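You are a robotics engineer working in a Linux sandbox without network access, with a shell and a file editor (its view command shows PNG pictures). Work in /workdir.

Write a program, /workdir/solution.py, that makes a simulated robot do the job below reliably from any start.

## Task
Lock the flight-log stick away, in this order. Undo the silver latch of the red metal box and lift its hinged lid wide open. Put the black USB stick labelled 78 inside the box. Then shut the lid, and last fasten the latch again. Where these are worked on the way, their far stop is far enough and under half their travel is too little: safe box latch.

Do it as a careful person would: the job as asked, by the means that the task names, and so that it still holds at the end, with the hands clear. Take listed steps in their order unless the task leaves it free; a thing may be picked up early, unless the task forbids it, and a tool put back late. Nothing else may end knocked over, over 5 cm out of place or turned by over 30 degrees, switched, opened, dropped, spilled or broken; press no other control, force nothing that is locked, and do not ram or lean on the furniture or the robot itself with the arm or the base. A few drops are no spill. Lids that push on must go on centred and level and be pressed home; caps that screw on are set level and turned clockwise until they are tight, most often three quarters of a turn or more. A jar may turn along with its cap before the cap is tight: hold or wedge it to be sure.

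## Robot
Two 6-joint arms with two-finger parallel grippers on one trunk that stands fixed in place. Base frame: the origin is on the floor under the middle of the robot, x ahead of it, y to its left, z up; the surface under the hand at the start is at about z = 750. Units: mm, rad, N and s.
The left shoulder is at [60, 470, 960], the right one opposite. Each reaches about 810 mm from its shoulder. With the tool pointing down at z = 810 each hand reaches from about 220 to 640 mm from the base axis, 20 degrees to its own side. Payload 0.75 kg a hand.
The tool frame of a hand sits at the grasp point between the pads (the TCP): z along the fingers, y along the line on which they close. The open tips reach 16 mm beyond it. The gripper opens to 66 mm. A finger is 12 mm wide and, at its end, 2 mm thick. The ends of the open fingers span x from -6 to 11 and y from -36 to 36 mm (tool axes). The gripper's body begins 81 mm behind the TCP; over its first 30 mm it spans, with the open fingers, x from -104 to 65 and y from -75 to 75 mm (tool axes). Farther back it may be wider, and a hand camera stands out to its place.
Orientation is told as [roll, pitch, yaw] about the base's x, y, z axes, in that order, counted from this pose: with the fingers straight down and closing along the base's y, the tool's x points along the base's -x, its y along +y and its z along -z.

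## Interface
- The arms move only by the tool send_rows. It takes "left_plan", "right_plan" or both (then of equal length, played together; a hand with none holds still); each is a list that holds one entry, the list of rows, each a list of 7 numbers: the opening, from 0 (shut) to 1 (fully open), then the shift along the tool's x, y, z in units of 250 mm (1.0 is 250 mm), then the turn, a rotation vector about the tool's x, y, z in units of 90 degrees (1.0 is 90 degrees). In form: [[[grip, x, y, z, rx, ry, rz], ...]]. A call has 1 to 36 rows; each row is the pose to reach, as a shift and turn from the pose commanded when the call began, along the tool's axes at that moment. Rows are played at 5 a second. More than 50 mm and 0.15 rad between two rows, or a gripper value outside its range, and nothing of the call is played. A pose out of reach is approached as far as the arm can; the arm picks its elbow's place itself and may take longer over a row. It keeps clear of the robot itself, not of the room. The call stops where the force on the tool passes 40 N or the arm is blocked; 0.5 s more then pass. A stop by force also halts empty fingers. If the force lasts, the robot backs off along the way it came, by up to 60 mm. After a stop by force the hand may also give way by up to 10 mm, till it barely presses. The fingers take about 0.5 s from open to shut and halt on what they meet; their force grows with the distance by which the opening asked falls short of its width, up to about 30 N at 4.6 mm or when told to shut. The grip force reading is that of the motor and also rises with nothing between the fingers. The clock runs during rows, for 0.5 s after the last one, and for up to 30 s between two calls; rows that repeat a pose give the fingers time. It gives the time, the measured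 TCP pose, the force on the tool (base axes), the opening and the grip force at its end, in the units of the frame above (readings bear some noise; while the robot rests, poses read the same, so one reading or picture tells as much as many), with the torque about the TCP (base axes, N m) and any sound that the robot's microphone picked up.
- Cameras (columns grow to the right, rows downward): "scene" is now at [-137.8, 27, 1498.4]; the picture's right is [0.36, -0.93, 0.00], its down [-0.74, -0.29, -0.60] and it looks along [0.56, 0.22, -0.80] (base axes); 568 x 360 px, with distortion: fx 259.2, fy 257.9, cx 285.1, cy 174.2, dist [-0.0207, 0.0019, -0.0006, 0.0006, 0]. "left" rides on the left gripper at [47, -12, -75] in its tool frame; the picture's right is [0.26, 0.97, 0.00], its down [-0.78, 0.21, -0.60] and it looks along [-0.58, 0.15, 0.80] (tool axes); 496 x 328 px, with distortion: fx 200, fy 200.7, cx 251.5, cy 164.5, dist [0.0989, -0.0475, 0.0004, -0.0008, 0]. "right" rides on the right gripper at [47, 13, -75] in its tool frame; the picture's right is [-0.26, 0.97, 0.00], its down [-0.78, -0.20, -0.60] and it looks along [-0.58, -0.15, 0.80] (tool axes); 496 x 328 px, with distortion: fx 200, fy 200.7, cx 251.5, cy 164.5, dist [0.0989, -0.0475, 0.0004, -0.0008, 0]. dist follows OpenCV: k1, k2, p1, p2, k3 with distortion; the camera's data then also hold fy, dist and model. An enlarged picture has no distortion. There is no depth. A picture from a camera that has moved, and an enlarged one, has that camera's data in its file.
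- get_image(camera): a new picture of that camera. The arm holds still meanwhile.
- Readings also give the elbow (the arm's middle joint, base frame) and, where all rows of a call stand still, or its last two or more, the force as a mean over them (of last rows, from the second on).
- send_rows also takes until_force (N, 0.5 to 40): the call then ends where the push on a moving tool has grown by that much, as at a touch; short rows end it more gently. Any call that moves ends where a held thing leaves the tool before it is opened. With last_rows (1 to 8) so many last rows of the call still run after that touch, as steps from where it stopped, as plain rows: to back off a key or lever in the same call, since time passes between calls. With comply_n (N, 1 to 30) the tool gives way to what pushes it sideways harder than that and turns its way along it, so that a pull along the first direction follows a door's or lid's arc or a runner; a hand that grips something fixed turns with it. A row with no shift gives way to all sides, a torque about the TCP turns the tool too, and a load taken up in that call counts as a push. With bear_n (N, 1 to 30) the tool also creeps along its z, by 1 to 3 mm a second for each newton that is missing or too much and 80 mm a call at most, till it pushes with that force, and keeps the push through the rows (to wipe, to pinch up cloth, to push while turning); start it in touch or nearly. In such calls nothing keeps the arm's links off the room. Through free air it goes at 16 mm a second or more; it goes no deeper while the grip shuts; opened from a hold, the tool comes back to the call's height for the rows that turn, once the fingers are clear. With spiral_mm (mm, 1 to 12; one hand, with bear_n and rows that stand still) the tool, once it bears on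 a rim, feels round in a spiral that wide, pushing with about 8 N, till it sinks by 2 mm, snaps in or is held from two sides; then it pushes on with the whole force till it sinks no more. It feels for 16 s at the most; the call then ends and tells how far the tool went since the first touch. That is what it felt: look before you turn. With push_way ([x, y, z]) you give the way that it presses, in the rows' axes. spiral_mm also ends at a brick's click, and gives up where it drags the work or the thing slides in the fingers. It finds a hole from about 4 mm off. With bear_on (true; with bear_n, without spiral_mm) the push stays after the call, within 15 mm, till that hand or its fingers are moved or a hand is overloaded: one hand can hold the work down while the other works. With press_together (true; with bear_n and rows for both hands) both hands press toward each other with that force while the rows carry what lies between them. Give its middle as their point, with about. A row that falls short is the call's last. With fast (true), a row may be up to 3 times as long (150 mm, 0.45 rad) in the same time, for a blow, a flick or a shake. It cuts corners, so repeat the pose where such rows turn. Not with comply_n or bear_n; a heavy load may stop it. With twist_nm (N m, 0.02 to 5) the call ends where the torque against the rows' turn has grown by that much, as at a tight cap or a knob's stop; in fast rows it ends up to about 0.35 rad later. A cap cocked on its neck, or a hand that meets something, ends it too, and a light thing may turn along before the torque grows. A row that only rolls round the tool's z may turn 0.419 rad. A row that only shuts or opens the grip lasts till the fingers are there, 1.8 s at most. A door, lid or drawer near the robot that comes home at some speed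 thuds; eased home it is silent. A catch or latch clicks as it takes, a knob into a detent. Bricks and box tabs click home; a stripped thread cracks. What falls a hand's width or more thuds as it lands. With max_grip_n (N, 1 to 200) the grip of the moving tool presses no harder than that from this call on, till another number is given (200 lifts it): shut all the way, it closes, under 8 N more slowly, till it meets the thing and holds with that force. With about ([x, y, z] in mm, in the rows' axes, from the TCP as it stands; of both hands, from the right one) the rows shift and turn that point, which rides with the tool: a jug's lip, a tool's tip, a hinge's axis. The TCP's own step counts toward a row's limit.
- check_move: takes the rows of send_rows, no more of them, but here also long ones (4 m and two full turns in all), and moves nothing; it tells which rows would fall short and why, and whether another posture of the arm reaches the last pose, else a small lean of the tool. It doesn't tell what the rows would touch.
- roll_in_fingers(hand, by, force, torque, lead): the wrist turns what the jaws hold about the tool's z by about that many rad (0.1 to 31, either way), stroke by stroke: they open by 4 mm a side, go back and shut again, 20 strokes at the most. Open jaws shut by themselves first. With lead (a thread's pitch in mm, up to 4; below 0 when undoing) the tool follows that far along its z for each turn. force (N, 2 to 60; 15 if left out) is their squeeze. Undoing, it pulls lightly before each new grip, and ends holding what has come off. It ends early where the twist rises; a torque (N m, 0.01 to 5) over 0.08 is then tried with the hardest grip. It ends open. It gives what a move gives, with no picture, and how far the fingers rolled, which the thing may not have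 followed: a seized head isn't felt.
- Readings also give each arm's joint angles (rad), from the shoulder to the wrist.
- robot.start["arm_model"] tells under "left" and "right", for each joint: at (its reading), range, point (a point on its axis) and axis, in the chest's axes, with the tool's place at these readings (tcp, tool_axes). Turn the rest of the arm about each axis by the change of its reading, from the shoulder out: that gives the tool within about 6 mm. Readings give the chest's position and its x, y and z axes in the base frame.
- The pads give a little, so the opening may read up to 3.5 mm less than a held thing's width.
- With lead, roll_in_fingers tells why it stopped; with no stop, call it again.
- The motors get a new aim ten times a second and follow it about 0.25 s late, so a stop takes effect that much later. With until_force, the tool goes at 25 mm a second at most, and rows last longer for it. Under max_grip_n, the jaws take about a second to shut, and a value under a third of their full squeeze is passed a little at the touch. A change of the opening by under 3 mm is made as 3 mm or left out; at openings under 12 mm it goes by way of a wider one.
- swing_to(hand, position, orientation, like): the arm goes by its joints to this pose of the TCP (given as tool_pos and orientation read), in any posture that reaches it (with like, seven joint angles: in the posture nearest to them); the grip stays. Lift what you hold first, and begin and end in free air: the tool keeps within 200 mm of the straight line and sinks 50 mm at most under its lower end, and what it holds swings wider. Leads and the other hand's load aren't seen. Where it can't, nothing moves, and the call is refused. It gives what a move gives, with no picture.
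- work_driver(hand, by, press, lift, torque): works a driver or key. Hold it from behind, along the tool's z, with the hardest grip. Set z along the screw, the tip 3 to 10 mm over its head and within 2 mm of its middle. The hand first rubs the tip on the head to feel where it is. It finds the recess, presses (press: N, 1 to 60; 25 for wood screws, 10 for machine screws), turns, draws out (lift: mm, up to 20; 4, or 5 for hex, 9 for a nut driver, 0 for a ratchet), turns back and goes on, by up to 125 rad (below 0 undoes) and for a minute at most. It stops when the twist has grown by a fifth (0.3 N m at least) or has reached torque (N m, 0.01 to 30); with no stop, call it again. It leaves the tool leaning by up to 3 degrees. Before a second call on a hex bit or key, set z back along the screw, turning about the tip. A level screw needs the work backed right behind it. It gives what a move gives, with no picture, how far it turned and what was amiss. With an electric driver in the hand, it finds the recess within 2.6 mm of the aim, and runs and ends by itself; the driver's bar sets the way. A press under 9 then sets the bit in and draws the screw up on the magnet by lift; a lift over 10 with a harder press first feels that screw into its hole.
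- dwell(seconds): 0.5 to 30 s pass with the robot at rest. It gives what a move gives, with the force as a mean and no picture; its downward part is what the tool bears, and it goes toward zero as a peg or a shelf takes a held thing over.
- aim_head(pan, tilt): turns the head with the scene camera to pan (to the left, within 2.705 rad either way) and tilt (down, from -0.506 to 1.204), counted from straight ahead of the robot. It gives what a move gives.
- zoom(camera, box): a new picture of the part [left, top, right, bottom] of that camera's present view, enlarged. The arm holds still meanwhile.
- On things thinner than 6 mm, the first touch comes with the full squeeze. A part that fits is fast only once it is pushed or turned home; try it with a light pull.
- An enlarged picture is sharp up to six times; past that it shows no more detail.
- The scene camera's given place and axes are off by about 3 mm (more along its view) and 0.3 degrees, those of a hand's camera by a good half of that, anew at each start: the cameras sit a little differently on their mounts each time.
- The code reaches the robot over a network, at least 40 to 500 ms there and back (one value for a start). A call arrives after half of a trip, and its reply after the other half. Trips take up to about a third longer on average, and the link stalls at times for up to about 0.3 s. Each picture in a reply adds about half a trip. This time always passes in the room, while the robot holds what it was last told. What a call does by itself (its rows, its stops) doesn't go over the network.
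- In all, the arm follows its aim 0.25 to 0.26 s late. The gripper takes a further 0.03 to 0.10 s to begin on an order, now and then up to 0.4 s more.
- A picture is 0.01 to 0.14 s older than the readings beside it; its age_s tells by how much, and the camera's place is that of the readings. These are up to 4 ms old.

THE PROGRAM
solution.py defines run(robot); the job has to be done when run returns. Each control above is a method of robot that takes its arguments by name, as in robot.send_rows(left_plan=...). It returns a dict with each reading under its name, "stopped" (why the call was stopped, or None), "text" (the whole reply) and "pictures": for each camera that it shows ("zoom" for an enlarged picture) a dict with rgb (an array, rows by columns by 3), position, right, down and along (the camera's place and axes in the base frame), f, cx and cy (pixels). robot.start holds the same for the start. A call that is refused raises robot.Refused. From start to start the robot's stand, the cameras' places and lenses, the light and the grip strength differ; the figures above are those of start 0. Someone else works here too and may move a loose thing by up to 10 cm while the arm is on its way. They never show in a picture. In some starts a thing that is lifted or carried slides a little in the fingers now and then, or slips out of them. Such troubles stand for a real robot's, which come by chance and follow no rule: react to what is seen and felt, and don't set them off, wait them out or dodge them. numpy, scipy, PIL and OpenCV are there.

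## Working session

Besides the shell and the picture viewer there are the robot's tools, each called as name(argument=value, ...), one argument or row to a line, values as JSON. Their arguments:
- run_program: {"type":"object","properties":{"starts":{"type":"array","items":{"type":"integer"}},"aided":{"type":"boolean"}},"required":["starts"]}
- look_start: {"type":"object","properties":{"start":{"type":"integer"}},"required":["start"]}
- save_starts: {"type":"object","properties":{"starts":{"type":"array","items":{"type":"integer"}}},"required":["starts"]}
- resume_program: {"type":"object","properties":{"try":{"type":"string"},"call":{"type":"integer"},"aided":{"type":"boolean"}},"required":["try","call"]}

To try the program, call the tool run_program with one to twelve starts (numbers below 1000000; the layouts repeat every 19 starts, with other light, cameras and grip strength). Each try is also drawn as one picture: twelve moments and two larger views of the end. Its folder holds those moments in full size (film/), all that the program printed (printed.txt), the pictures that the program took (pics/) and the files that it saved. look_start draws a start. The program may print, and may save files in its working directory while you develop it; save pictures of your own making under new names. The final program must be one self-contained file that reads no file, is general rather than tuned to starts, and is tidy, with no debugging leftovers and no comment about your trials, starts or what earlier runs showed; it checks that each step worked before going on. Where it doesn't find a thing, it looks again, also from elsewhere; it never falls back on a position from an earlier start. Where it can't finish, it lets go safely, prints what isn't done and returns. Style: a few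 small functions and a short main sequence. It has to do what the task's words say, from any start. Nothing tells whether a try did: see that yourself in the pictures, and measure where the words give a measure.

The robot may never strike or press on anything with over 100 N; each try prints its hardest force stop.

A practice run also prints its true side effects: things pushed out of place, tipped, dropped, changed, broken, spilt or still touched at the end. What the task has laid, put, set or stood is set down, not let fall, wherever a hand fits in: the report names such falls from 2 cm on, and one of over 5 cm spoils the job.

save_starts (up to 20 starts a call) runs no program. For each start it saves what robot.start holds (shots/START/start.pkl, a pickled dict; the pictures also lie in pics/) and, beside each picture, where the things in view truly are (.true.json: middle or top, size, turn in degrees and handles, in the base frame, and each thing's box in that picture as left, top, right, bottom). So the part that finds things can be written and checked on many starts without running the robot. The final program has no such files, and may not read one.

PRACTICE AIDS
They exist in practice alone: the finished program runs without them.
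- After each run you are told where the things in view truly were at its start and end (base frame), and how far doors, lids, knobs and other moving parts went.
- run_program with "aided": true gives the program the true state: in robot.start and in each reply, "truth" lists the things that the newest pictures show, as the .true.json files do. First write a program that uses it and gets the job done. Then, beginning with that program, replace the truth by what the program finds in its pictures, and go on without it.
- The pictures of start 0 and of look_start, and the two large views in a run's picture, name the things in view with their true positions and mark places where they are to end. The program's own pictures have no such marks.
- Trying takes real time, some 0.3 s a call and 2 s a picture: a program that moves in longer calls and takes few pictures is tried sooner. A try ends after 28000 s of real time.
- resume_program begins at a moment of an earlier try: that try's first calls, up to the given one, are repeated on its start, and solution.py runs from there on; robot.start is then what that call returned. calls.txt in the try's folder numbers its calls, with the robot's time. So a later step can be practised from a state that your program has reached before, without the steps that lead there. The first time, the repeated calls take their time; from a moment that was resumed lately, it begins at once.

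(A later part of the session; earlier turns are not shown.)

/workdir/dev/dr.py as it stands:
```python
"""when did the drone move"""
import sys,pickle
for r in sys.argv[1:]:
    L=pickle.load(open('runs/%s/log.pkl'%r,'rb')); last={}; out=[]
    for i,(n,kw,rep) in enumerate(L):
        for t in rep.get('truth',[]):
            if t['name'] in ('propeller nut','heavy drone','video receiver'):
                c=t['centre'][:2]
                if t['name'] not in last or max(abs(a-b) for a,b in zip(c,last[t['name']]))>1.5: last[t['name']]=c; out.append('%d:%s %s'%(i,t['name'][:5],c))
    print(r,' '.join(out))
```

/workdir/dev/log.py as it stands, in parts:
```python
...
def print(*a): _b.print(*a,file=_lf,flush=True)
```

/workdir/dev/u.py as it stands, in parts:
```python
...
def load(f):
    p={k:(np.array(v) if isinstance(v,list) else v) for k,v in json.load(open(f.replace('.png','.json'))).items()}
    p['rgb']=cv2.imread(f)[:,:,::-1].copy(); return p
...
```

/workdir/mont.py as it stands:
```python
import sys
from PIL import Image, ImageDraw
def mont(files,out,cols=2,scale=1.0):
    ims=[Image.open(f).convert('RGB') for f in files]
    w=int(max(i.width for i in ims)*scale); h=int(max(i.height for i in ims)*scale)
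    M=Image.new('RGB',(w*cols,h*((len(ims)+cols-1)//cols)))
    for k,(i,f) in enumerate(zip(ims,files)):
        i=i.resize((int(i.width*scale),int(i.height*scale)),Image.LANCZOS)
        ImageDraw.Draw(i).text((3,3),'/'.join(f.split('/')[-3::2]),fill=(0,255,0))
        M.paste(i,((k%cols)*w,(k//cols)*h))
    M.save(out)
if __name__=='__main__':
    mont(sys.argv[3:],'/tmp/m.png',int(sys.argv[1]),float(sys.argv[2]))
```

```bash
cd /workdir; python3 dev/dr.py 024_start7 025_start13; cut -c1-190 runs/024_start7/log.txt | head -120
```

```text
024_start7 6:prope [359.0, -3.0] 6:video [638.0, -228.0] 7:heavy [720.0, 25.0] 15:video [640.0, -227.0] 18:video [641.0, -221.0] 19:video [638.0, -225.0] 20:video [580.0, -232.0] 26:video [598.0, -227.0] 27:video [599.0, -225.0] 31:video [611.0, -218.0] 35:video [624.0, -213.0] 35:heavy [734.0, 33.0] 35:prope [373.0, 0.0] 36:video [626.0, -213.0] 36:heavy [736.0, 34.0] 36:prope [376.0, -1.0] 37:heavy [738.0, 34.0] 38:video [628.0, -212.0] 38:prope [377.0, -3.0] 41:video [632.0, -209.0] 41:heavy [744.0, 38.0] 41:prope [383.0, 0.0] 45:video [636.0, -205.0]
025_start13 6:prope [359.0, -3.0] 6:video [638.0, -228.0] 7:heavy [720.0, 25.0] 36:heavy [731.0, 32.0] 36:prope [370.0, 7.0] 53:heavy [735.0, 33.0] 53:prope [374.0, 11.0] 56:heavy [738.0, 33.0] 56:prope [377.0, 16.0] 77:heavy [741.0, 34.0] 77:prope [379.0, 20.0]
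  1       TRUE safe box latch 90
  1       TRUE safe box lid 100
  1       TRUE usb stick ([603.0, -82.0, 758.0], 11.0, 90)
  1       TRUE battery safe box ([307.0, 219.0, 802.0], -90.0, 0)
  3     fit [-0.1  8.3  0.4] 0.55
  3     fit [ 0.  0. -0.] 0.55
  3     find_box [319.5 218.6 850.    0.4] lid 100.0 (0.1s)
  5     find_face lab [607.7 -89.3 761.  102.1] (0.8s)
  5     best_grasp [609.2 -96.1 756. ] in stick [-7. -0. -5.] head 72 lean 42 (0.9s)
  6 r 86.5 n21 [ 301. -255.  905.] e [ 1.7 -3.2  4.6] 1.6 F [ 3 -1  7] w 66.0 
  7 r 89.2 n11 [ 532. -158.  809.] e [-4.1 -2.6 -9. ] 0.5 F [-15  -6   4] w 66.0 
  8 r 90.0 n1 [ 538. -154.  816.] e [ 2.1  1.  -1.7] 0.4 F [-8 -3 -5] w 66.0 
 10     find_face lab [603.9 -89.1 761.  101.8] (0.1s)
 10     true_up [ 6.5 -3.   0.3  1.4  1.5  1.1] (0.0s)
 11 r 91.2 n2 [ 567. -145.  808.] e [ 0.3 -1.6  1. ] 0.2 F [-16  -9   5] w 66.0 
 13     find_face lab [607.8 -88.5 761.  101.3] (0.1s)
 13     true_up [ 6.  -4.3  4.3  0.3  1.9  1.1] (0.0s)
 14 r 92.6 n2 [ 596. -128.  796.] e [-2.5  2.3 -0.5] 0.4 F [-20  -9   6] w 66.0 
 15 r 93.3 n1 [ 599. -130.  796.] e [ 0.7  0.4 -0.4] 0.2 F [-22  -8   5] w 66.0 
 17     find_face lab None (0.1s)
 17     close_in 2 (0.5s)
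 18 r 94.8 n3 [ 606. -123.  794.] e [ 6.4  3.9 20.6] 2.6 F [-21  -9  18] w 65.6 
 19 r 95.6 n1 [ 599. -129.  793.] e [ 1.2  1.4 -2.7] 1.2 F [17  9  1] w 66.0 
 20 r 98.9 n14 [ 298. -248.  902.] e [-1.1  3.1  1.8] 2.8 F [11  5 -4] w 66.0  heard: click
 20     fetch False (1.4s)
 21 r 100.1 n2 [ 296. -248.  940.] e [-2.8  0.1 -0.3] 0.5 F [ -2   2 -11] w 66.0 
 22 r 104.9 n21 [ 277. -452. 1117.] e [-3.2 -2.5 -2.9] 1.2 F [  1   1 -10] w 66.0 
 24     find_face lab [607.6 -89.3 761.  101.8] (0.8s)
 24     best_grasp [605.4 -92.1 756. ] in stick [-2.3  2.8 -5. ] head 60 lean 42 (0.9s)
 25 r 112.1 n23 [ 303. -252.  900.] e [ 3.8 -0.2 -0.5] 1.7 F [3 0 4] w 66.0 
 26 r 114.8 n11 [ 523. -154.  809.] e [-3.4 -3.3 -8.8] 0.5 F [-14  -6   6] w 66.0 
 27 r 115.7 n1 [ 527. -151.  813.] e [ 0.2 -0.4 -5.6] 0.8 F [ 1 -1 -6] w 66.0 
 28 r 116.5 n1 [ 526. -150.  817.] e [-0.3  0.7 -1.2] 0.1 F [14  6 -9] w 66.0 
 30     find_face lab [608.3 -90.3 761.  103. ] (0.1s)
 30     true_up [ 7.4 -2.5  0.3  1.7  2.3  1. ] (0.0s)
 31 r 117.7 n2 [ 557. -136.  815.] e [0.3 0.7 7.5] 0.3 F [-16  -8   5] w 66.0 
 32 r 118.4 n1 [ 557. -137.  807.] e [ 0.4  0.2 -0.4] 0.3 F [-12  -6   7] w 66.0 
 34     find_face lab [609.2 -87.5 761.  101.9] (0.1s)
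 34     true_up [ 5.8 -3.1 -3.9  2.3  0.8  1. ] (0.0s)
 35 r 119.7 n2 [ 582. -126.  788.] e [-5.2 -3.  -7.9] 1.2 F [-30 -15   6] w 65.8 
 36 r 120.6 n1 [ 585. -125.  788.] e [-2.7 -1.7 -7.8] 1.2 F [-32 -17  -1] w 65.8 
 37 r 121.3 n1 [ 586. -125.  789.] e [-1.1 -1.6 -7.2] 1.0 F [ -8  -5 -10] w 66.0 
 38 r 122.1 n1 [ 588. -124.  790.] e [ 0.3 -1.1 -6.6] 0.7 F [ 12   4 -15] w 66.0 
 40     find_face lab [608.1 -87.8 761.  101.9] (0.1s)
 40     true_up [ 5.1 -3.5 -6.7  3.  -0.2  1. ] (0.0s)
 40     close_in 3 (0.5s)
 41 r 123.4 n2 [ 594. -121.  786.] e [ 5.  -0.4 13.3] 1.4 F [-33 -20   3] w 65.8 
 42 r 124.4 n2 [ 593. -116.  784.] e [ 4.6  4.1 11.3] 1.2 F [-22 -13   4] w 66.0 
 43 r 125.3 n2 [ 589. -118.  777.] e [0.5 2.7 3.8] 0.6 F [6 2 4] w 66.0 
 44 r 126.3 n1 [ 589. -121.  773.] e [ 0.1 -0.1 -0.3] 0.2 F [2 2 3] w 66.0 
 45 r 128.0 n4 [ 598. -104.  767.] e [-2.2 -2.2 -0.7] 1.6 F [-3 -2  1] w 65.3 stopped in row 4 (right hand): the force on the tool passed its limit at 40 N (the readings are from after the h
 46 r 129.7 n5 [ 599. -103.  767.] e [0.9 0.2 0.1] 0.7 F [-14  -9  12] w 64.9 
 47       TRUE usb stick ([620.0, -71.0, 760.0], -33.0, 93)
 47 r 132.6 n3 [ 601. -104.  764.] e [ 2.6 -1.  -3.7] 0.7 F [-1  1  1] w 19.8 stopped in row 1 (right hand): the held thing left the tool; the commanded pose is now the measured one
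 48       TRUE usb stick ([609.0, -93.0, 762.0], -33.0, 93)
 48 r 133.7 n3 [ 591. -127.  766.] e [ 0.4 -3.8 -3. ] 0.4 F [20  9 -9] w 19.8 
 48     fetch True (1.5s)
 49       TRUE usb stick ([598.0, -109.0, 786.0], -33.0, 93)
 49 r 134.7 n2 [ 579. -144.  788.] e [-1.1  0.2  0.7] 0.2 F [19  9 -8] w 19.8 
 50       TRUE usb stick ([334.0, -246.0, 826.0], 34.0, 96)
 50 r 138.0 n14 [ 358. -283.  821.] e [1.6 4.5 3.9] 1.2 F [12  4 -9] w 19.8 
 51       TRUE usb stick ([330.0, -252.0, 823.0], 35.0, 96)
 51 r 138.8 n1 [ 355. -288.  818.] e [-1.7 -1.2  1. ] 0.4 F [-13  -2   2] w 19.8 
 52       TRUE usb stick ([273.0, -164.0, 829.0], 35.0, 95)
 52 r 140.5 n6 [ 298. -199.  825.] e [ 2.1 -2.  -2.2] 0.7 F [14  6 -7] w 19.8 
 52     carry True (0.0s)
 53 l 145.8 n23 [ 229. -105.  899.] e [ -0.5   3.  -11.8] 1.5 F [-4 19  1] w 65.6 
 54       TRUE usb stick ([272.0, -164.0, 829.0], 35.0, 95)
 54 l 146.5 n1 [ 229. -108.  901.] e [-0.7  0.4 -9.5] 0.7 F [-2  1 -8] w 65.6 
 55 l 147.3 n1 [ 230. -108.  913.] e [ 1.  -0.2  1.8] 0.3 F [ 0 -2 -8] w 65.6 
 57     find_face lab [ 283.2 -183.5  820.   126.7] (0.1s)
 57     true_up [  4.6  -5.7 -19.5  -2.   -4.8  -0.3] (0.0s)
 58 l 148.3 n1 [ 243. -123.  891.] e [1.9 1.2 9. ] 0.9 F [-6 22 -1] w 65.6 
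 59 l 149.2 n1 [ 242. -125.  881.] e [ 0.9 -0.7 -0.5] 0.4 F [-6 24 -1] w 65.6 
 61     find_face lab [ 280.6 -175.7  820.   127.2] (0.1s)
 61     true_up [  5.3  -7.  -19.1  -2.   -4.9  -0.3] (0.0s)
 62 l 150.4 n2 [ 252. -140.  852.] e [-1.4 -0.7 -0.4] 0.3 F [-7 21  1] w 65.6 
 64     find_face lab [ 277.  -174.7  820.   127. ] (0.1s)
 64     true_up [  5.5  -4.9 -13.1  -0.9  -3.2  -0.6] (0.0s)
 64     close_in 3 (0.5s)
 65       TRUE usb stick ([272.0, -164.0, 830.0], 35.0, 95)
 65 l 152.3 n5 [ 266. -157.  822.] e [-0.2 -0.4  0.3] 0.4 F [-6 24  3] w 65.6 
 66 l 155.8 n3 [ 267. -159.  822.] e [ 1.4 -2.4  0.9] 0.8 F [-1  4  4] w 19.6 
 67       TRUE usb stick ([273.0, -163.0, 830.0], 35.0, 95)
 67 r 157.2 n3 [ 297. -199.  826.] e [-0.8  0.1 -0.4] 0.3 F [ 3  1 -6] w 39.8 
 68       TRUE usb stick ([273.0, -163.0, 829.0], 35.0, 95)
 68 r 158.1 n2 [ 318. -224.  863.] e [ 0.8  0.7 -0. ] 0.5 F [-4  0 -9] w 39.8 
 69 r 159.7 n5 [ 347. -313.  913.] e [-1.1  0.9 -0.5] 0.6 F [ -3   0 -10] w 39.8 
 69     hand_over True (0.6s)
```

```bash
cd /workdir; ls runs/024_start7 runs/024_start7/pics runs/024_start7/film; sed -n 345,365p dev/main.py; cut -c1-190 runs/025_start13/log.txt | head -120
```

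```text
runs/024_start7:
calls.txt
film
film.png
log.pkl
log.txt
pics
printed.txt
solution.py

runs/024_start7/film:
00_73s.png
01_78s.png
02_80s.png
03_86s.png
04_99s.png
05_105s.png
06_112s.png
07_118s.png
08_133s.png
09_141s.png
10_157s.png
11_160s.png

runs/024_start7/pics:
083_scene.json
083_scene.png
084_zoom.json
084_zoom.png
085_scene.json
085_scene.png
086_zoom.json
086_zoom.png
091_right.json
091_right.png
092_zoom.json
092_zoom.png
094_right.json
094_right.png
095_zoom.json
095_zoom.png
099_right.json
099_right.png
100_zoom.json
100_zoom.png
108_scene.json
108_scene.png
109_zoom.json
109_zoom.png
115_right.json
115_right.png
116_zoom.json
116_zoom.png
120_right.json
120_right.png
121_zoom.json
121_zoom.png
126_right.json
126_right.png
127_zoom.json
127_zoom.png
146_left.json
146_left.png
147_zoom.json
147_zoom.png
151_left.json
151_left.png
152_zoom.json
152_zoom.png
154_left.json
154_left.png
155_zoom.json
155_zoom.png
        if self.pose()[2, 3] < TABLE + 170:
            self.move(shift(z=TABLE + 190 - self.pose()[2, 3]) @ self.pose())
        if norm(gap(self.pose(), REST[self.side])) > 25:
            self.move(REST[self.side])


# ---------------------------------------------------------------- the box

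def face_box(hand):
    """Bring the hand over the latch and true it up by the box's outline. Returns the box, lid and latch angles."""
    hand.opening = OPEN
    for _ in range(4):
        box, lid = find_box(hand.robot)
        for height in (150, 70):
            hand.move(box @ shift(*LATCH) @ shift(z=height) @ DOWN, within=3)
            picture, tool = hand.picture(), hand.pose()
            changes, share = fit_outline(picture, lambda c: (nudge(tool, c) @ picture.pose, box, lid),
                                         np.repeat([10, 6], 3))
            if share < 0.35 or norm(changes[:3]) > height / 6:
                break
            hand.error = hand.error + changes
  1       TRUE safe box latch 90
  1       TRUE safe box lid 100
  1       TRUE usb stick ([606.0, -45.0, 758.0], -4.0, 90)
  1       TRUE battery safe box ([310.0, 221.0, 802.0], -90.0, 0)
  3     fit [ 0.2 22.8  0. ] 0.54
  3     fit [ 0.  0. -0.] 0.54
  3     find_box [324.  220.1 850.    0. ] lid 100.0 (0.2s)
  5     find_face lab [610.3 -53.1 761.   85.5] (1.2s)
  5     best_grasp [604.4 -56.5 756. ] in stick [-3.8  5.6 -5. ] head 49 lean 42 (1.1s)
  6 r 96.1 n25 [ 305. -254.  904.] e [ 0.9 -3.7  4.4] 1.5 F [ 2 -2  2] w 66.0 
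  7 r 98.9 n11 [ 523. -122.  810.] e [-1.  -3.5 -7.1] 0.7 F [-12  -6   5] w 66.0 
  8 r 99.8 n1 [ 524. -118.  813.] e [ 0.5 -0.2 -4.9] 0.5 F [-1  0 -6] w 66.0 
  9 r 100.6 n1 [ 522. -119.  812.] e [-1.2 -0.7 -5.2] 0.6 F [ 13   7 -10] w 66.0 
 10 r 101.5 n1 [ 523. -118.  817.] e [-0.7  0.7 -0.6] 0.2 F [ 14   8 -10] w 66.0 
 12     find_face lab [601.4 -51.8 761.   86.4] (0.1s)
 12     true_up [ 6.5 -3.6 -0.4  1.1 -0.8 -0.3] (0.0s)
 13 r 103.2 n2 [554. -99. 817.] e [1.5 1.9 9.9] 0.9 F [-14  -8   5] w 66.0 
 14 r 104.0 n1 [554. -99. 809.] e [2.  1.7 2.2] 0.6 F [-3 -3  5] w 66.0 
 15 r 104.8 n1 [ 550. -102.  802.] e [-2.5 -1.2 -4.4] 0.5 F [3 3 2] w 66.0 
 16 r 105.7 n1 [ 553. -101.  807.] e [0.9 0.4 0.4] 0.3 F [-7 -4 -1] w 66.0 
 18     find_face lab None (0.2s)
 19 r 107.6 n2 [569. -92. 809.] e [-12.   -7.7  12.4] 1.1 F [-3 -2  4] w 65.5 stopped in row 2 (right hand): the force on the tool passed its limit at 40 N (the readings are from after the
 19     close_in None (0.4s)
 20 r 110.9 n13 [ 304. -248.  907.] e [-0.1  2.3  7.1] 1.5 F [ 8  8 -1] w 66.0 
 20     fetch False (1.5s)
 21 r 111.9 n2 [ 302. -247.  940.] e [-2.2  1.   0.2] 0.8 F [  1   3 -10] w 66.0 
 22 r 117.6 n25 [ 277. -453. 1118.] e [-2.8 -2.7 -1.8] 1.4 F [ 2  2 -7] w 66.0 
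 24     find_face lab [610.3 -53.2 761.   85.8] (1.1s)
 24     best_grasp [604.4 -56.6 756. ] in stick [-3.8  5.6 -5. ] head 50 lean 42 (1.1s)
 25 r 125.9 n25 [ 307. -253.  898.] e [ 3.2 -3.2 -2. ] 1.9 F [ 2 -2  3] w 66.0 
 26 r 128.8 n11 [ 523. -121.  811.] e [-0.9 -2.6 -6.9] 0.9 F [-11  -6   4] w 66.0 
 27 r 129.8 n1 [ 525. -119.  813.] e [ 0.9 -0.6 -4.8] 0.5 F [-2 -1 -7] w 66.0 
 28 r 130.6 n1 [ 521. -118.  811.] e [-2.8  0.4 -6.3] 0.8 F [15  8 -9] w 66.0 
 29 r 131.4 n1 [ 523. -119.  817.] e [-0.9 -0.6 -0.6] 0.4 F [10  8 -9] w 66.0 
 31     find_face lab [609.8 -53.9 761.   86.4] (0.2s)
 31     true_up [ 4.6 -5.7 -3.9  2.4 -3.   0.1] (0.0s)
 32 r 133.1 n2 [ 556. -101.  818.] e [ 4.   0.5 11.5] 1.5 F [-15  -8   4] w 66.0 
 33 r 133.9 n1 [ 554. -100.  807.] e [1.5 0.9 0.6] 0.3 F [-14  -8   4] w 66.0 
 35     find_face lab None (0.2s)
 36 r 135.8 n2 [568. -89. 788.] e [-13.1  -4.5  -8.3] 1.8 F [16 11 -7] w 66.0 stopped in row 2 (right hand): the force on the tool passed its limit at 40 N (the readings are from after the
 36     close_in None (0.5s)
 37 r 139.3 n14 [ 302. -247.  915.] e [-1.6  2.9 15.4] 2.2 F [ 8  9 -5] w 66.0 
 37     fetch False (1.6s)
 38 r 140.1 n1 [ 301. -246.  941.] e [-1.5  0.6  0.8] 0.4 F [  1   3 -11] w 66.0 
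 39 r 145.8 n25 [ 279. -453. 1118.] e [-1.4 -3.1 -1.6] 1.1 F [ 2  1 -7] w 66.0 
 41     find_face lab [610.3 -53.2 761.   85.8] (1.0s)
 41     best_grasp [599.1 -60.  756. ] in stick [-7.6 10.7 -5. ] head 62 lean 42 (1.0s)
 42 r 153.5 n23 [ 306. -252.  898.] e [ 2.3 -2.  -1.9] 1.8 F [ 2 -2  6] w 66.0 
 43 r 156.3 n11 [ 522. -125.  810.] e [-1.8 -0.6 -7.3] 0.7 F [-13  -7   4] w 66.0 
 44 r 157.2 n1 [ 524. -124.  812.] e [ 0.3  0.7 -5.4] 0.7 F [-3  0 -7] w 66.0 
 45 r 158.0 n1 [ 523. -126.  814.] e [-1.  -1.5 -4.2] 0.4 F [16  8 -8] w 66.0 
 46 r 158.9 n1 [ 524. -125.  818.] e [-0.1 -0.2  0.2] 0.1 F [ 0  0 -9] w 66.0 
 48     find_face lab None (0.2s)
 49 r 160.6 n2 [ 554. -106.  817.] e [ 0.9  2.7 10.5] 1.1 F [-15  -6   4] w 66.0 
 50 r 161.4 n1 [ 554. -109.  807.] e [ 1.  -0.6  0.1] 0.2 F [-16  -8   4] w 66.0 
 52     find_face lab [609.6 -55.7 761.   85.5] (0.2s)
 52     true_up [ 6.4 -3.  -2.1  2.  -1.6  0.1] (0.0s)
 53 r 163.1 n2 [580. -92. 798.] e [-2.1 -0.4  1.9] 0.6 F [-30 -16  11] w 64.7 
 55     find_face lab [611.1 -54.4 761.   85.9] (0.2s)
 55     true_up [ 5.2 -2.4  1.1  1.1 -1.4 -0.1] (0.0s)
 55     close_in 2 (0.7s)
 56 r 164.6 n3 [580. -90. 801.] e [-3.7 -1.5 28.1] 1.0 F [7 6 2] w 65.3 stopped in row 2 (right hand): the force on the tool passed its limit at 40 N (the readings are from after the
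 57 r 168.0 n14 [ 301. -247.  909.] e [-2.9  2.9  8.9] 0.5 F [10  7 -4] w 66.0 
 57     fetch False (1.7s)
 58 r 169.1 n2 [ 301. -246.  941.] e [0.  1.2 0.8] 0.4 F [  1   3 -10] w 66.0 
 59 r 174.3 n23 [ 276. -453. 1118.] e [-3.7 -3.5 -1.7] 1.5 F [ 2  1 -7] w 66.0 
 61     find_face lab [610.3 -53.1 761.   85.8] (1.0s)
 61     best_grasp [604.5 -56.6 756. ] in stick [-3.8  5.6 -5. ] head 50 lean 42 (1.1s)
 62 r 182.5 n25 [ 307. -253.  898.] e [ 3.5 -3.3 -1.8] 1.8 F [ 2 -2  2] w 66.0 
 63 r 185.6 n11 [ 524. -121.  810.] e [-0.1 -2.9 -7.3] 0.8 F [-13  -7   5] w 66.0 
 64 r 186.4 n1 [ 523. -118.  812.] e [-1.1  0.1 -5.6] 0.8 F [-1  0 -7] w 66.0 
 65 r 187.2 n1 [ 522. -119.  813.] e [-1.6 -0.7 -4.3] 0.6 F [ 13   7 -10] w 66.0 
 66 r 188.1 n1 [ 524. -118.  817.] e [-0.4 -0.  -0.3] 0.1 F [10  7 -8] w 66.0 
 68     find_face lab None (0.1s)
 69 r 189.9 n2 [ 555. -101.  817.] e [ 2.7  0.4 10.6] 1.1 F [-14  -7   5] w 66.0 
 70 r 190.8 n1 [ 554. -102.  808.] e [ 1.9 -0.4  1.5] 0.1 F [-9 -7  4] w 66.0 
 72     find_face lab [610.  -52.5 761.   85.7] (0.2s)
 72     true_up [ 6.4 -3.   0.2  1.5 -1.   0.2] (0.0s)
 73 r 192.4 n2 [578. -84. 794.] e [-2.7  0.2 -2.6] 0.3 F [-16 -10   5] w 66.0 
 74 r 193.2 n1 [582. -83. 796.] e [ 0.7  0.9 -0.2] 0.4 F [-17 -10   6] w 66.0 
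 76     find_face lab [611.1 -54.7 761.   85.8] (0.2s)
 76     true_up [ 5.1 -1.6  2.5  0.4 -1.  -0.1] (0.0s)
 76     close_in 2 (0.6s)
 77 r 195.2 n3 [583. -79. 789.] e [-0.4  2.5 16. ] 0.3 F [5 4 0] w 65.8 stopped in row 3 (right hand): the force on the tool passed its limit at 40 N (the readings are from after the
 78 r 196.0 n1 [578. -86. 793.] e [-3.5 -1.7 -3.3] 0.7 F [16 11 -9] w 66.0 
 79 r 199.5 n14 [ 304. -249.  904.] e [-0.1  1.   4.4] 1.5 F [10  6 -2] w 66.0 
 79     fetch False (1.8s)
 80 r 200.6 n2 [ 302. -248.  942.] e [-1.5  1.   1.5] 0.5 F [  0   5 -10] w 66.0 
 81 r 206.3 n25 [ 277. -454. 1117.] e [-2.7 -4.3 -3.5] 1.5 F [ 3  1 -7] w 66.0 
 83     find_face lab [610.3 -53.1 761.   85.8] (1.1s)
 83     best_grasp [599.1 -60.  756. ] in stick [-7.6 10.7 -5. ] head 62 lean 42 (1.3s)
 84 r 214.4 n23 [ 307. -252.  898.] e [ 2.7 -2.1 -1.7] 1.8 F [ 2 -2  5] w 66.0 
 85 r 217.5 n11 [ 524. -125.  812.] e [-0.3 -0.7 -6.2] 0.5 F [-7 -5  6] w 66.0 
 86 r 218.3 n1 [ 523. -126.  811.] e [-0.7 -0.8 -6.6] 0.4 F [ 1  1 -8] w 66.0 
 87 r 219.2 n1 [ 523. -125.  815.] e [-1.3 -0.7 -3.1] 0.6 F [ 2  0 -8] w 66.0 
 88 r 220.0 n1 [ 524. -124.  819.] e [0.1 0.9 1.2] 0.3 F [ 4  3 -8] w 66.0 
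 90     find_face lab None (0.2s)
 91 r 221.7 n2 [ 554. -108.  816.] e [1.3 0.2 8.6] 1.2 F [-14  -7   5] w 66.0 
 92 r 222.6 n1 [ 554. -109.  807.] e [ 1.3 -0.5  0.3] 0.2 F [-16  -7   5] w 66.0 
 94     find_face lab [609.7 -50.8 761.   86. ] (0.2s)
 94     true_up [ 6.7 -3.3 -0.4  1.2 -1.  -0. ] (0.0s)
 95 r 224.2 n2 [581. -92. 795.] e [-1.4  0.1 -0.8] 0.3 F [-16 -10   5] w 66.0 
 97     find_face lab [611.  -54.7 761.   85.9] (0.2s)
 97     true_up [ 5.7 -2.3  2.   0.4 -0.8 -0.3] (0.0s)
 97     close_in 2 (0.7s)
 98 r 226.2 n3 [581. -89. 791.] e [-2.3  0.3 18.3] 0.6 F [-6 -4  5] w 64.5 stopped in row 3 (right hand): the force on the tool passed its limit at 48 N (the readings are from after the
 99 r 227.0 n1 [579. -93. 790.] e [-3.5 -1.2 -6.3] 0.7 F [ 19  11 -10] w 66.0 
100 r 230.6 n14 [ 303. -247.  904.] e [-0.5  2.6  4.3] 1.9 F [ 9  8 -4] w 66.0 
100     fetch False (2.0s)
```

```bash
cd /workdir; python3 mont.py 2 1.6 runs/024_start7/pics/091_right.png runs/024_start7/pics/099_right.png runs/024_start7/pics/108_scene.png runs/024_start7/pics/126_right.png
```

```text
(no output)
```

View /tmp/m.png

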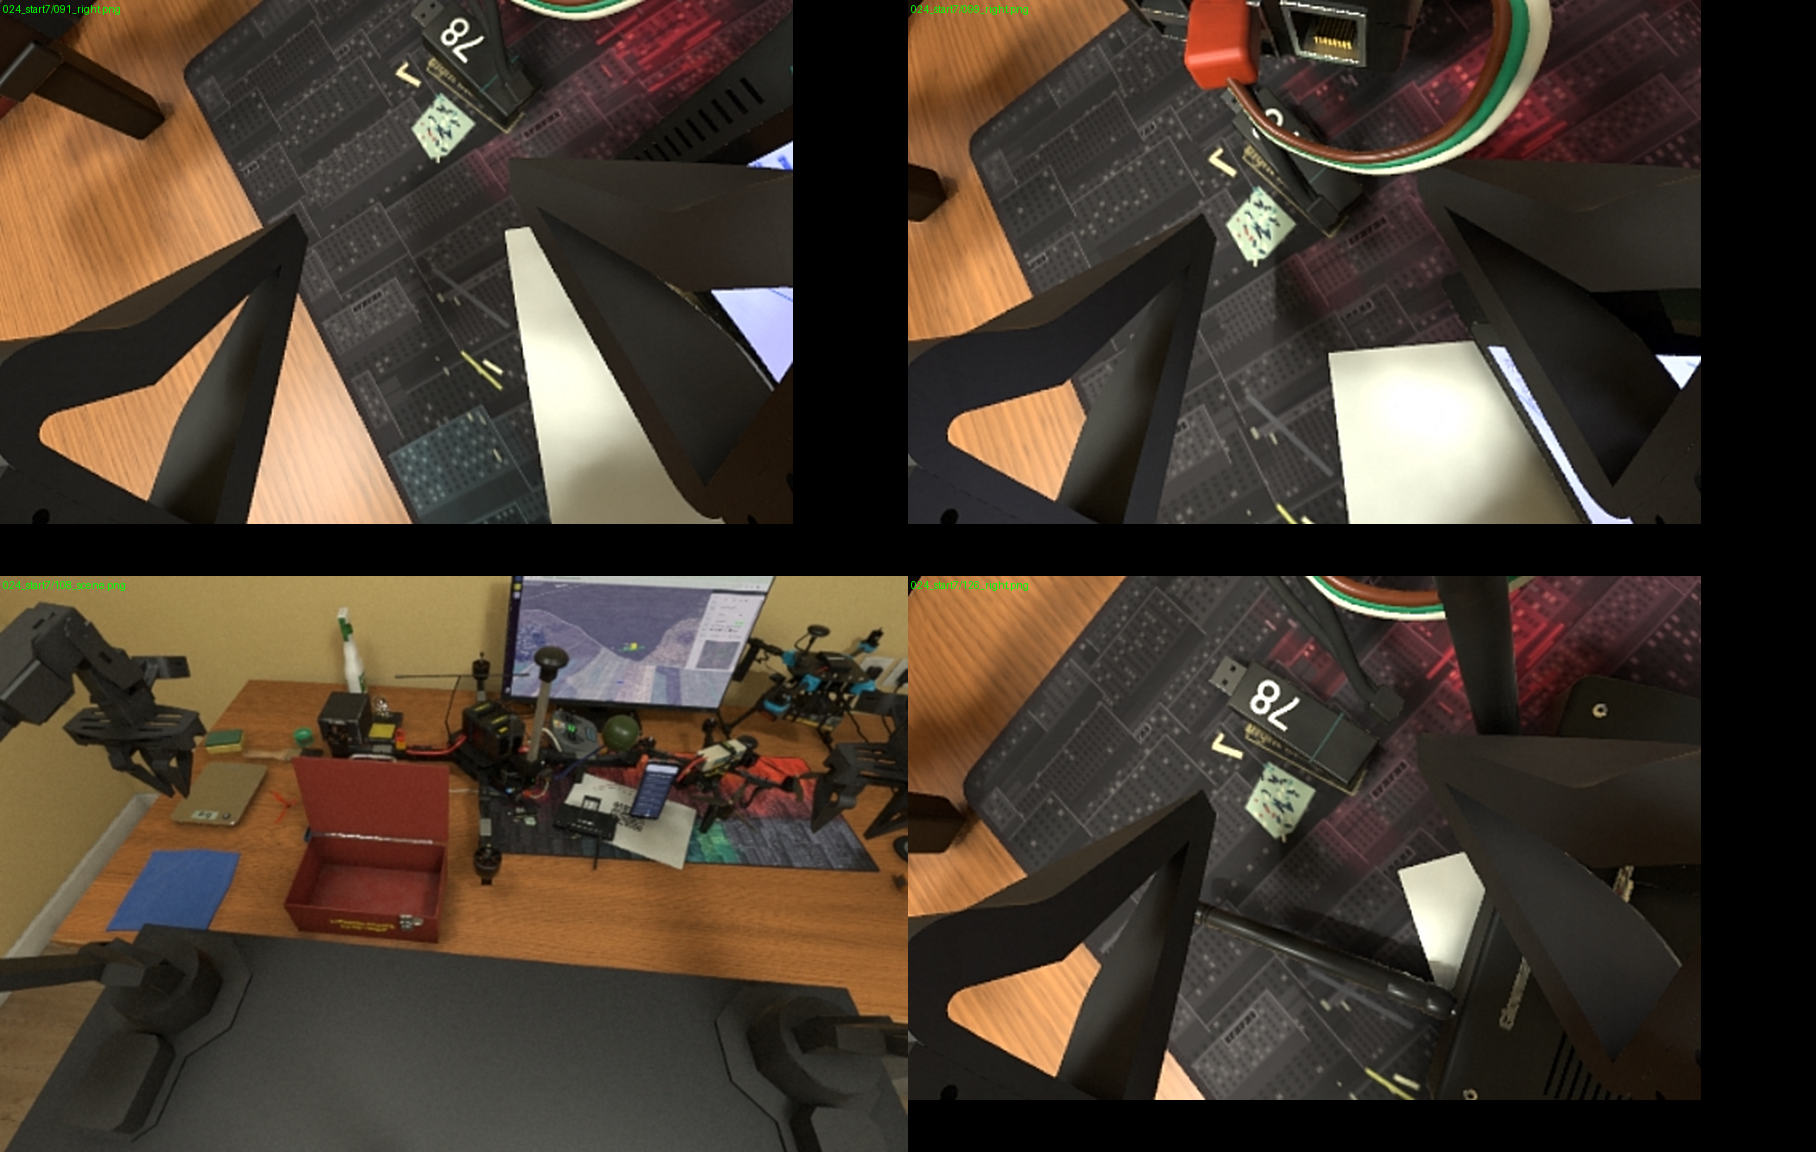

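View /workdir/runs/024_start7/film.png

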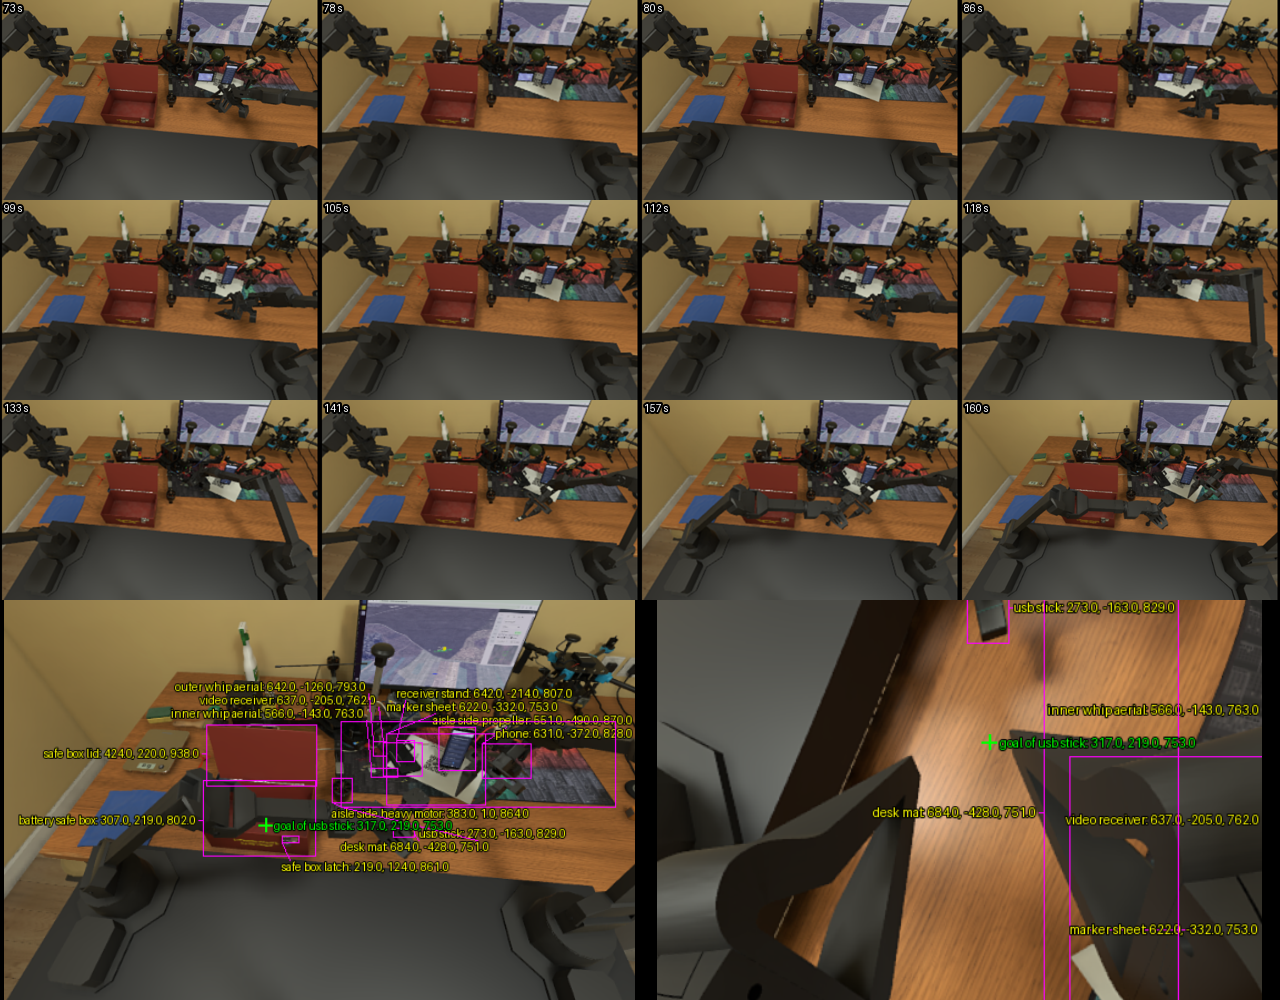

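```bash
cd /workdir; python3 - <<'E'
import pickle
L=pickle.load(open('runs/024_start7/log.pkl','rb'))
seen={}
for i,(n,kw,rep) in enumerate(L[:24]):
    for t in rep.get('truth',[]):
        if any(k in t['name'] for k in ('whip','receiver','phone')):
            d={k:v for k,v in t.items() if k not in('box','boxes','name','in_pictures')}
            s=str(d)
            if seen.get(t['name'])!=s[:120]: seen[t['name']]=s[:120]; print(i,t['name'],s[:330])
E
ls shots/7 shots/7/pics; python3 mont.py 2 1.6 runs/024_start7/pics/084_zoom.png runs/024_start7/pics/086_zoom.png runs/024_start7/pics/094_right.png runs/024_start7/pics/100_zoom.png
```

```text
6 receiver search button {'centre': [636.0, -290.0, 811.0], 'handles': [[634.0, -290.0, 812.0]], 'moves': 'slides', 'axis': [0.96, 0.01, -0.29], 'now': -0.0, 'shut_open': [0.0, 1.0]}
6 receiver band button {'centre': [631.0, -290.0, 798.0], 'handles': [[630.0, -290.0, 798.0]], 'moves': 'slides', 'axis': [0.96, 0.01, -0.29], 'now': -0.0, 'shut_open': [0.0, 1.0]}
6 receiver power button {'centre': [640.0, -290.0, 825.0], 'handles': [[638.0, -290.0, 825.0]], 'moves': 'slides', 'axis': [0.96, 0.01, -0.29], 'now': -0.0, 'shut_open': [0.0, 1.0]}
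6 receiver channel button {'centre': [627.0, -290.0, 784.0], 'handles': [[626.0, -290.0, 785.0]], 'moves': 'slides', 'axis': [0.96, 0.01, -0.29], 'now': -0.0, 'shut_open': [0.0, 1.0]}
6 receiver record button {'centre': [623.0, -290.0, 771.0], 'handles': [[622.0, -290.0, 771.0]], 'moves': 'slides', 'axis': [0.96, 0.01, -0.29], 'now': -0.0, 'shut_open': [0.0, 1.0]}
6 video receiver {'centre': [638.0, -228.0, 793.0], 'size': [141.0, 79.0, 15.0], 'yaw': -89.0, 'tilt': 73, 'foot_top_z': [753.0, 833.0]}
6 phone {'centre': [630.0, -376.0, 828.0], 'size': [72.0, 152.0, 8.0], 'yaw': -93.0, 'tilt': 77, 'foot_top_z': [753.0, 904.0]}
6 inner whip aerial {'centre': [662.0, -269.0, 875.0], 'handles': [[668.0, -270.0, 899.0]], 'moves': 'turns', 'axis': [0.01, -1.0, 0.0], 'pivot': [652.0, -268.0, 837.0], 'now': -0.0, 'shut_open': [0.0, 75.0]}
7 outer whip aerial {'centre': [661.0, -192.0, 877.0], 'handles': [[667.0, -193.0, 900.0]], 'moves': 'turns', 'axis': [0.01, -1.0, 0.0], 'pivot': [651.0, -191.0, 837.0], 'now': -0.0, 'shut_open': [0.0, 75.0]}
10 phone stand {'centre': [665.0, -378.0, 784.0], 'handles': [[680.0, -379.0, 759.0]], 'moves': 'turns', 'axis': [-0.05, -1.0, 0.0], 'pivot': [637.0, -376.0, 831.0], 'now': 44.0, 'shut_open': [0.0, 44.0]}
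14 video receiver {'centre': [639.0, -227.0, 793.0], 'size': [141.0, 79.0, 15.0], 'yaw': -91.0, 'tilt': 73, 'foot_top_z': [753.0, 833.0]}
14 outer whip aerial {'centre': [662.0, -192.0, 877.0], 'handles': [[668.0, -193.0, 900.0]], 'moves': 'turns', 'axis': [-0.01, -1.0, 0.0], 'pivot': [652.0, -190.0, 837.0], 'now': -0.0, 'shut_open': [0.0, 75.0]}
14 inner whip aerial {'centre': [661.0, -269.0, 875.0], 'handles': [[667.0, -270.0, 899.0]], 'moves': 'turns', 'axis': [-0.01, -1.0, 0.0], 'pivot': [652.0, -268.0, 837.0], 'now': -0.0, 'shut_open': [0.0, 75.0]}
15 video receiver {'centre': [640.0, -227.0, 793.0], 'size': [141.0, 79.0, 15.0], 'yaw': -92.0, 'tilt': 73, 'foot_top_z': [753.0, 833.0]}
15 outer whip aerial {'centre': [665.0, -193.0, 877.0], 'handles': [[670.0, -194.0, 900.0]], 'moves': 'turns', 'axis': [-0.04, -1.0, 0.0], 'pivot': [655.0, -190.0, 837.0], 'now': -0.0, 'shut_open': [0.0, 75.0]}
15 inner whip aerial {'centre': [661.0, -269.0, 875.0], 'handles': [[667.0, -270.0, 899.0]], 'moves': 'turns', 'axis': [-0.04, -1.0, 0.0], 'pivot': [652.0, -268.0, 837.0], 'now': -0.0, 'shut_open': [0.0, 75.0]}
17 video receiver {'centre': [640.0, -227.0, 793.0], 'size': [141.0, 79.0, 15.0], 'yaw': -93.0, 'tilt': 73, 'foot_top_z': [753.0, 833.0]}
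17 outer whip aerial {'centre': [665.0, -193.0, 877.0], 'handles': [[671.0, -194.0, 900.0]], 'moves': 'turns', 'axis': [-0.04, -1.0, 0.0], 'pivot': [655.0, -190.0, 837.0], 'now': -0.0, 'shut_open': [0.0, 75.0]}
18 video receiver {'centre': [641.0, -221.0, 794.0], 'size': [141.0, 79.0, 15.0], 'yaw': -98.0, 'tilt': 72, 'foot_top_z': [753.0, 836.0]}
18 outer whip aerial {'centre': [671.0, -188.0, 877.0], 'handles': [[677.0, -189.0, 900.0]], 'moves': 'turns', 'axis': [-0.15, -0.99, 0.02], 'pivot': [660.0, -185.0, 837.0], 'now': -0.0, 'shut_open': [0.0, 75.0]}
18 inner whip aerial {'centre': [659.0, -264.0, 876.0], 'handles': [[666.0, -265.0, 901.0]], 'moves': 'turns', 'axis': [-0.15, -0.99, 0.02], 'pivot': [649.0, -262.0, 839.0], 'now': -0.0, 'shut_open': [0.0, 75.0]}
19 video receiver {'centre': [638.0, -225.0, 793.0], 'size': [141.0, 79.0, 15.0], 'yaw': -98.0, 'tilt': 73, 'foot_top_z': [753.0, 833.0]}
19 outer whip aerial {'centre': [665.0, -193.0, 877.0], 'handles': [[671.0, -195.0, 900.0]], 'moves': 'turns', 'axis': [-0.14, -0.99, 0.0], 'pivot': [656.0, -190.0, 837.0], 'now': -0.0, 'shut_open': [0.0, 75.0]}
19 inner whip aerial {'centre': [654.0, -269.0, 875.0], 'handles': [[660.0, -271.0, 899.0]], 'moves': 'turns', 'axis': [-0.14, -0.99, 0.0], 'pivot': [645.0, -267.0, 837.0], 'now': -0.0, 'shut_open': [0.0, 75.0]}
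20 inner whip aerial {'centre': [487.0, -250.0, 764.0], 'handles': [[462.0, -244.0, 765.0]], 'moves': 'turns', 'axis': [-0.26, -0.97, 0.02], 'pivot': [524.0, -259.0, 762.0], 'now': -5.1, 'shut_open': [0.0, 75.0]}
20 outer whip aerial {'centre': [524.0, -180.0, 795.0], 'handles': [[511.0, -177.0, 816.0]], 'moves': 'turns', 'axis': [-0.26, -0.97, 0.02], 'pivot': [545.0, -184.0, 761.0], 'now': -61.0, 'shut_open': [0.0, 75.0]}
20 video receiver {'centre': [580.0, -232.0, 762.0], 'size': [141.0, 79.0, 15.0], 'yaw': -105.0, 'tilt': 179, 'foot_top_z': [753.0, 771.0]}
shots/7:
pics
start.pkl

shots/7/pics:
000_left.json
000_left.png
000_left.true.json
000_right.json
000_right.png
000_right.true.json
000_scene.json
000_scene.png
000_scene.true.json
```

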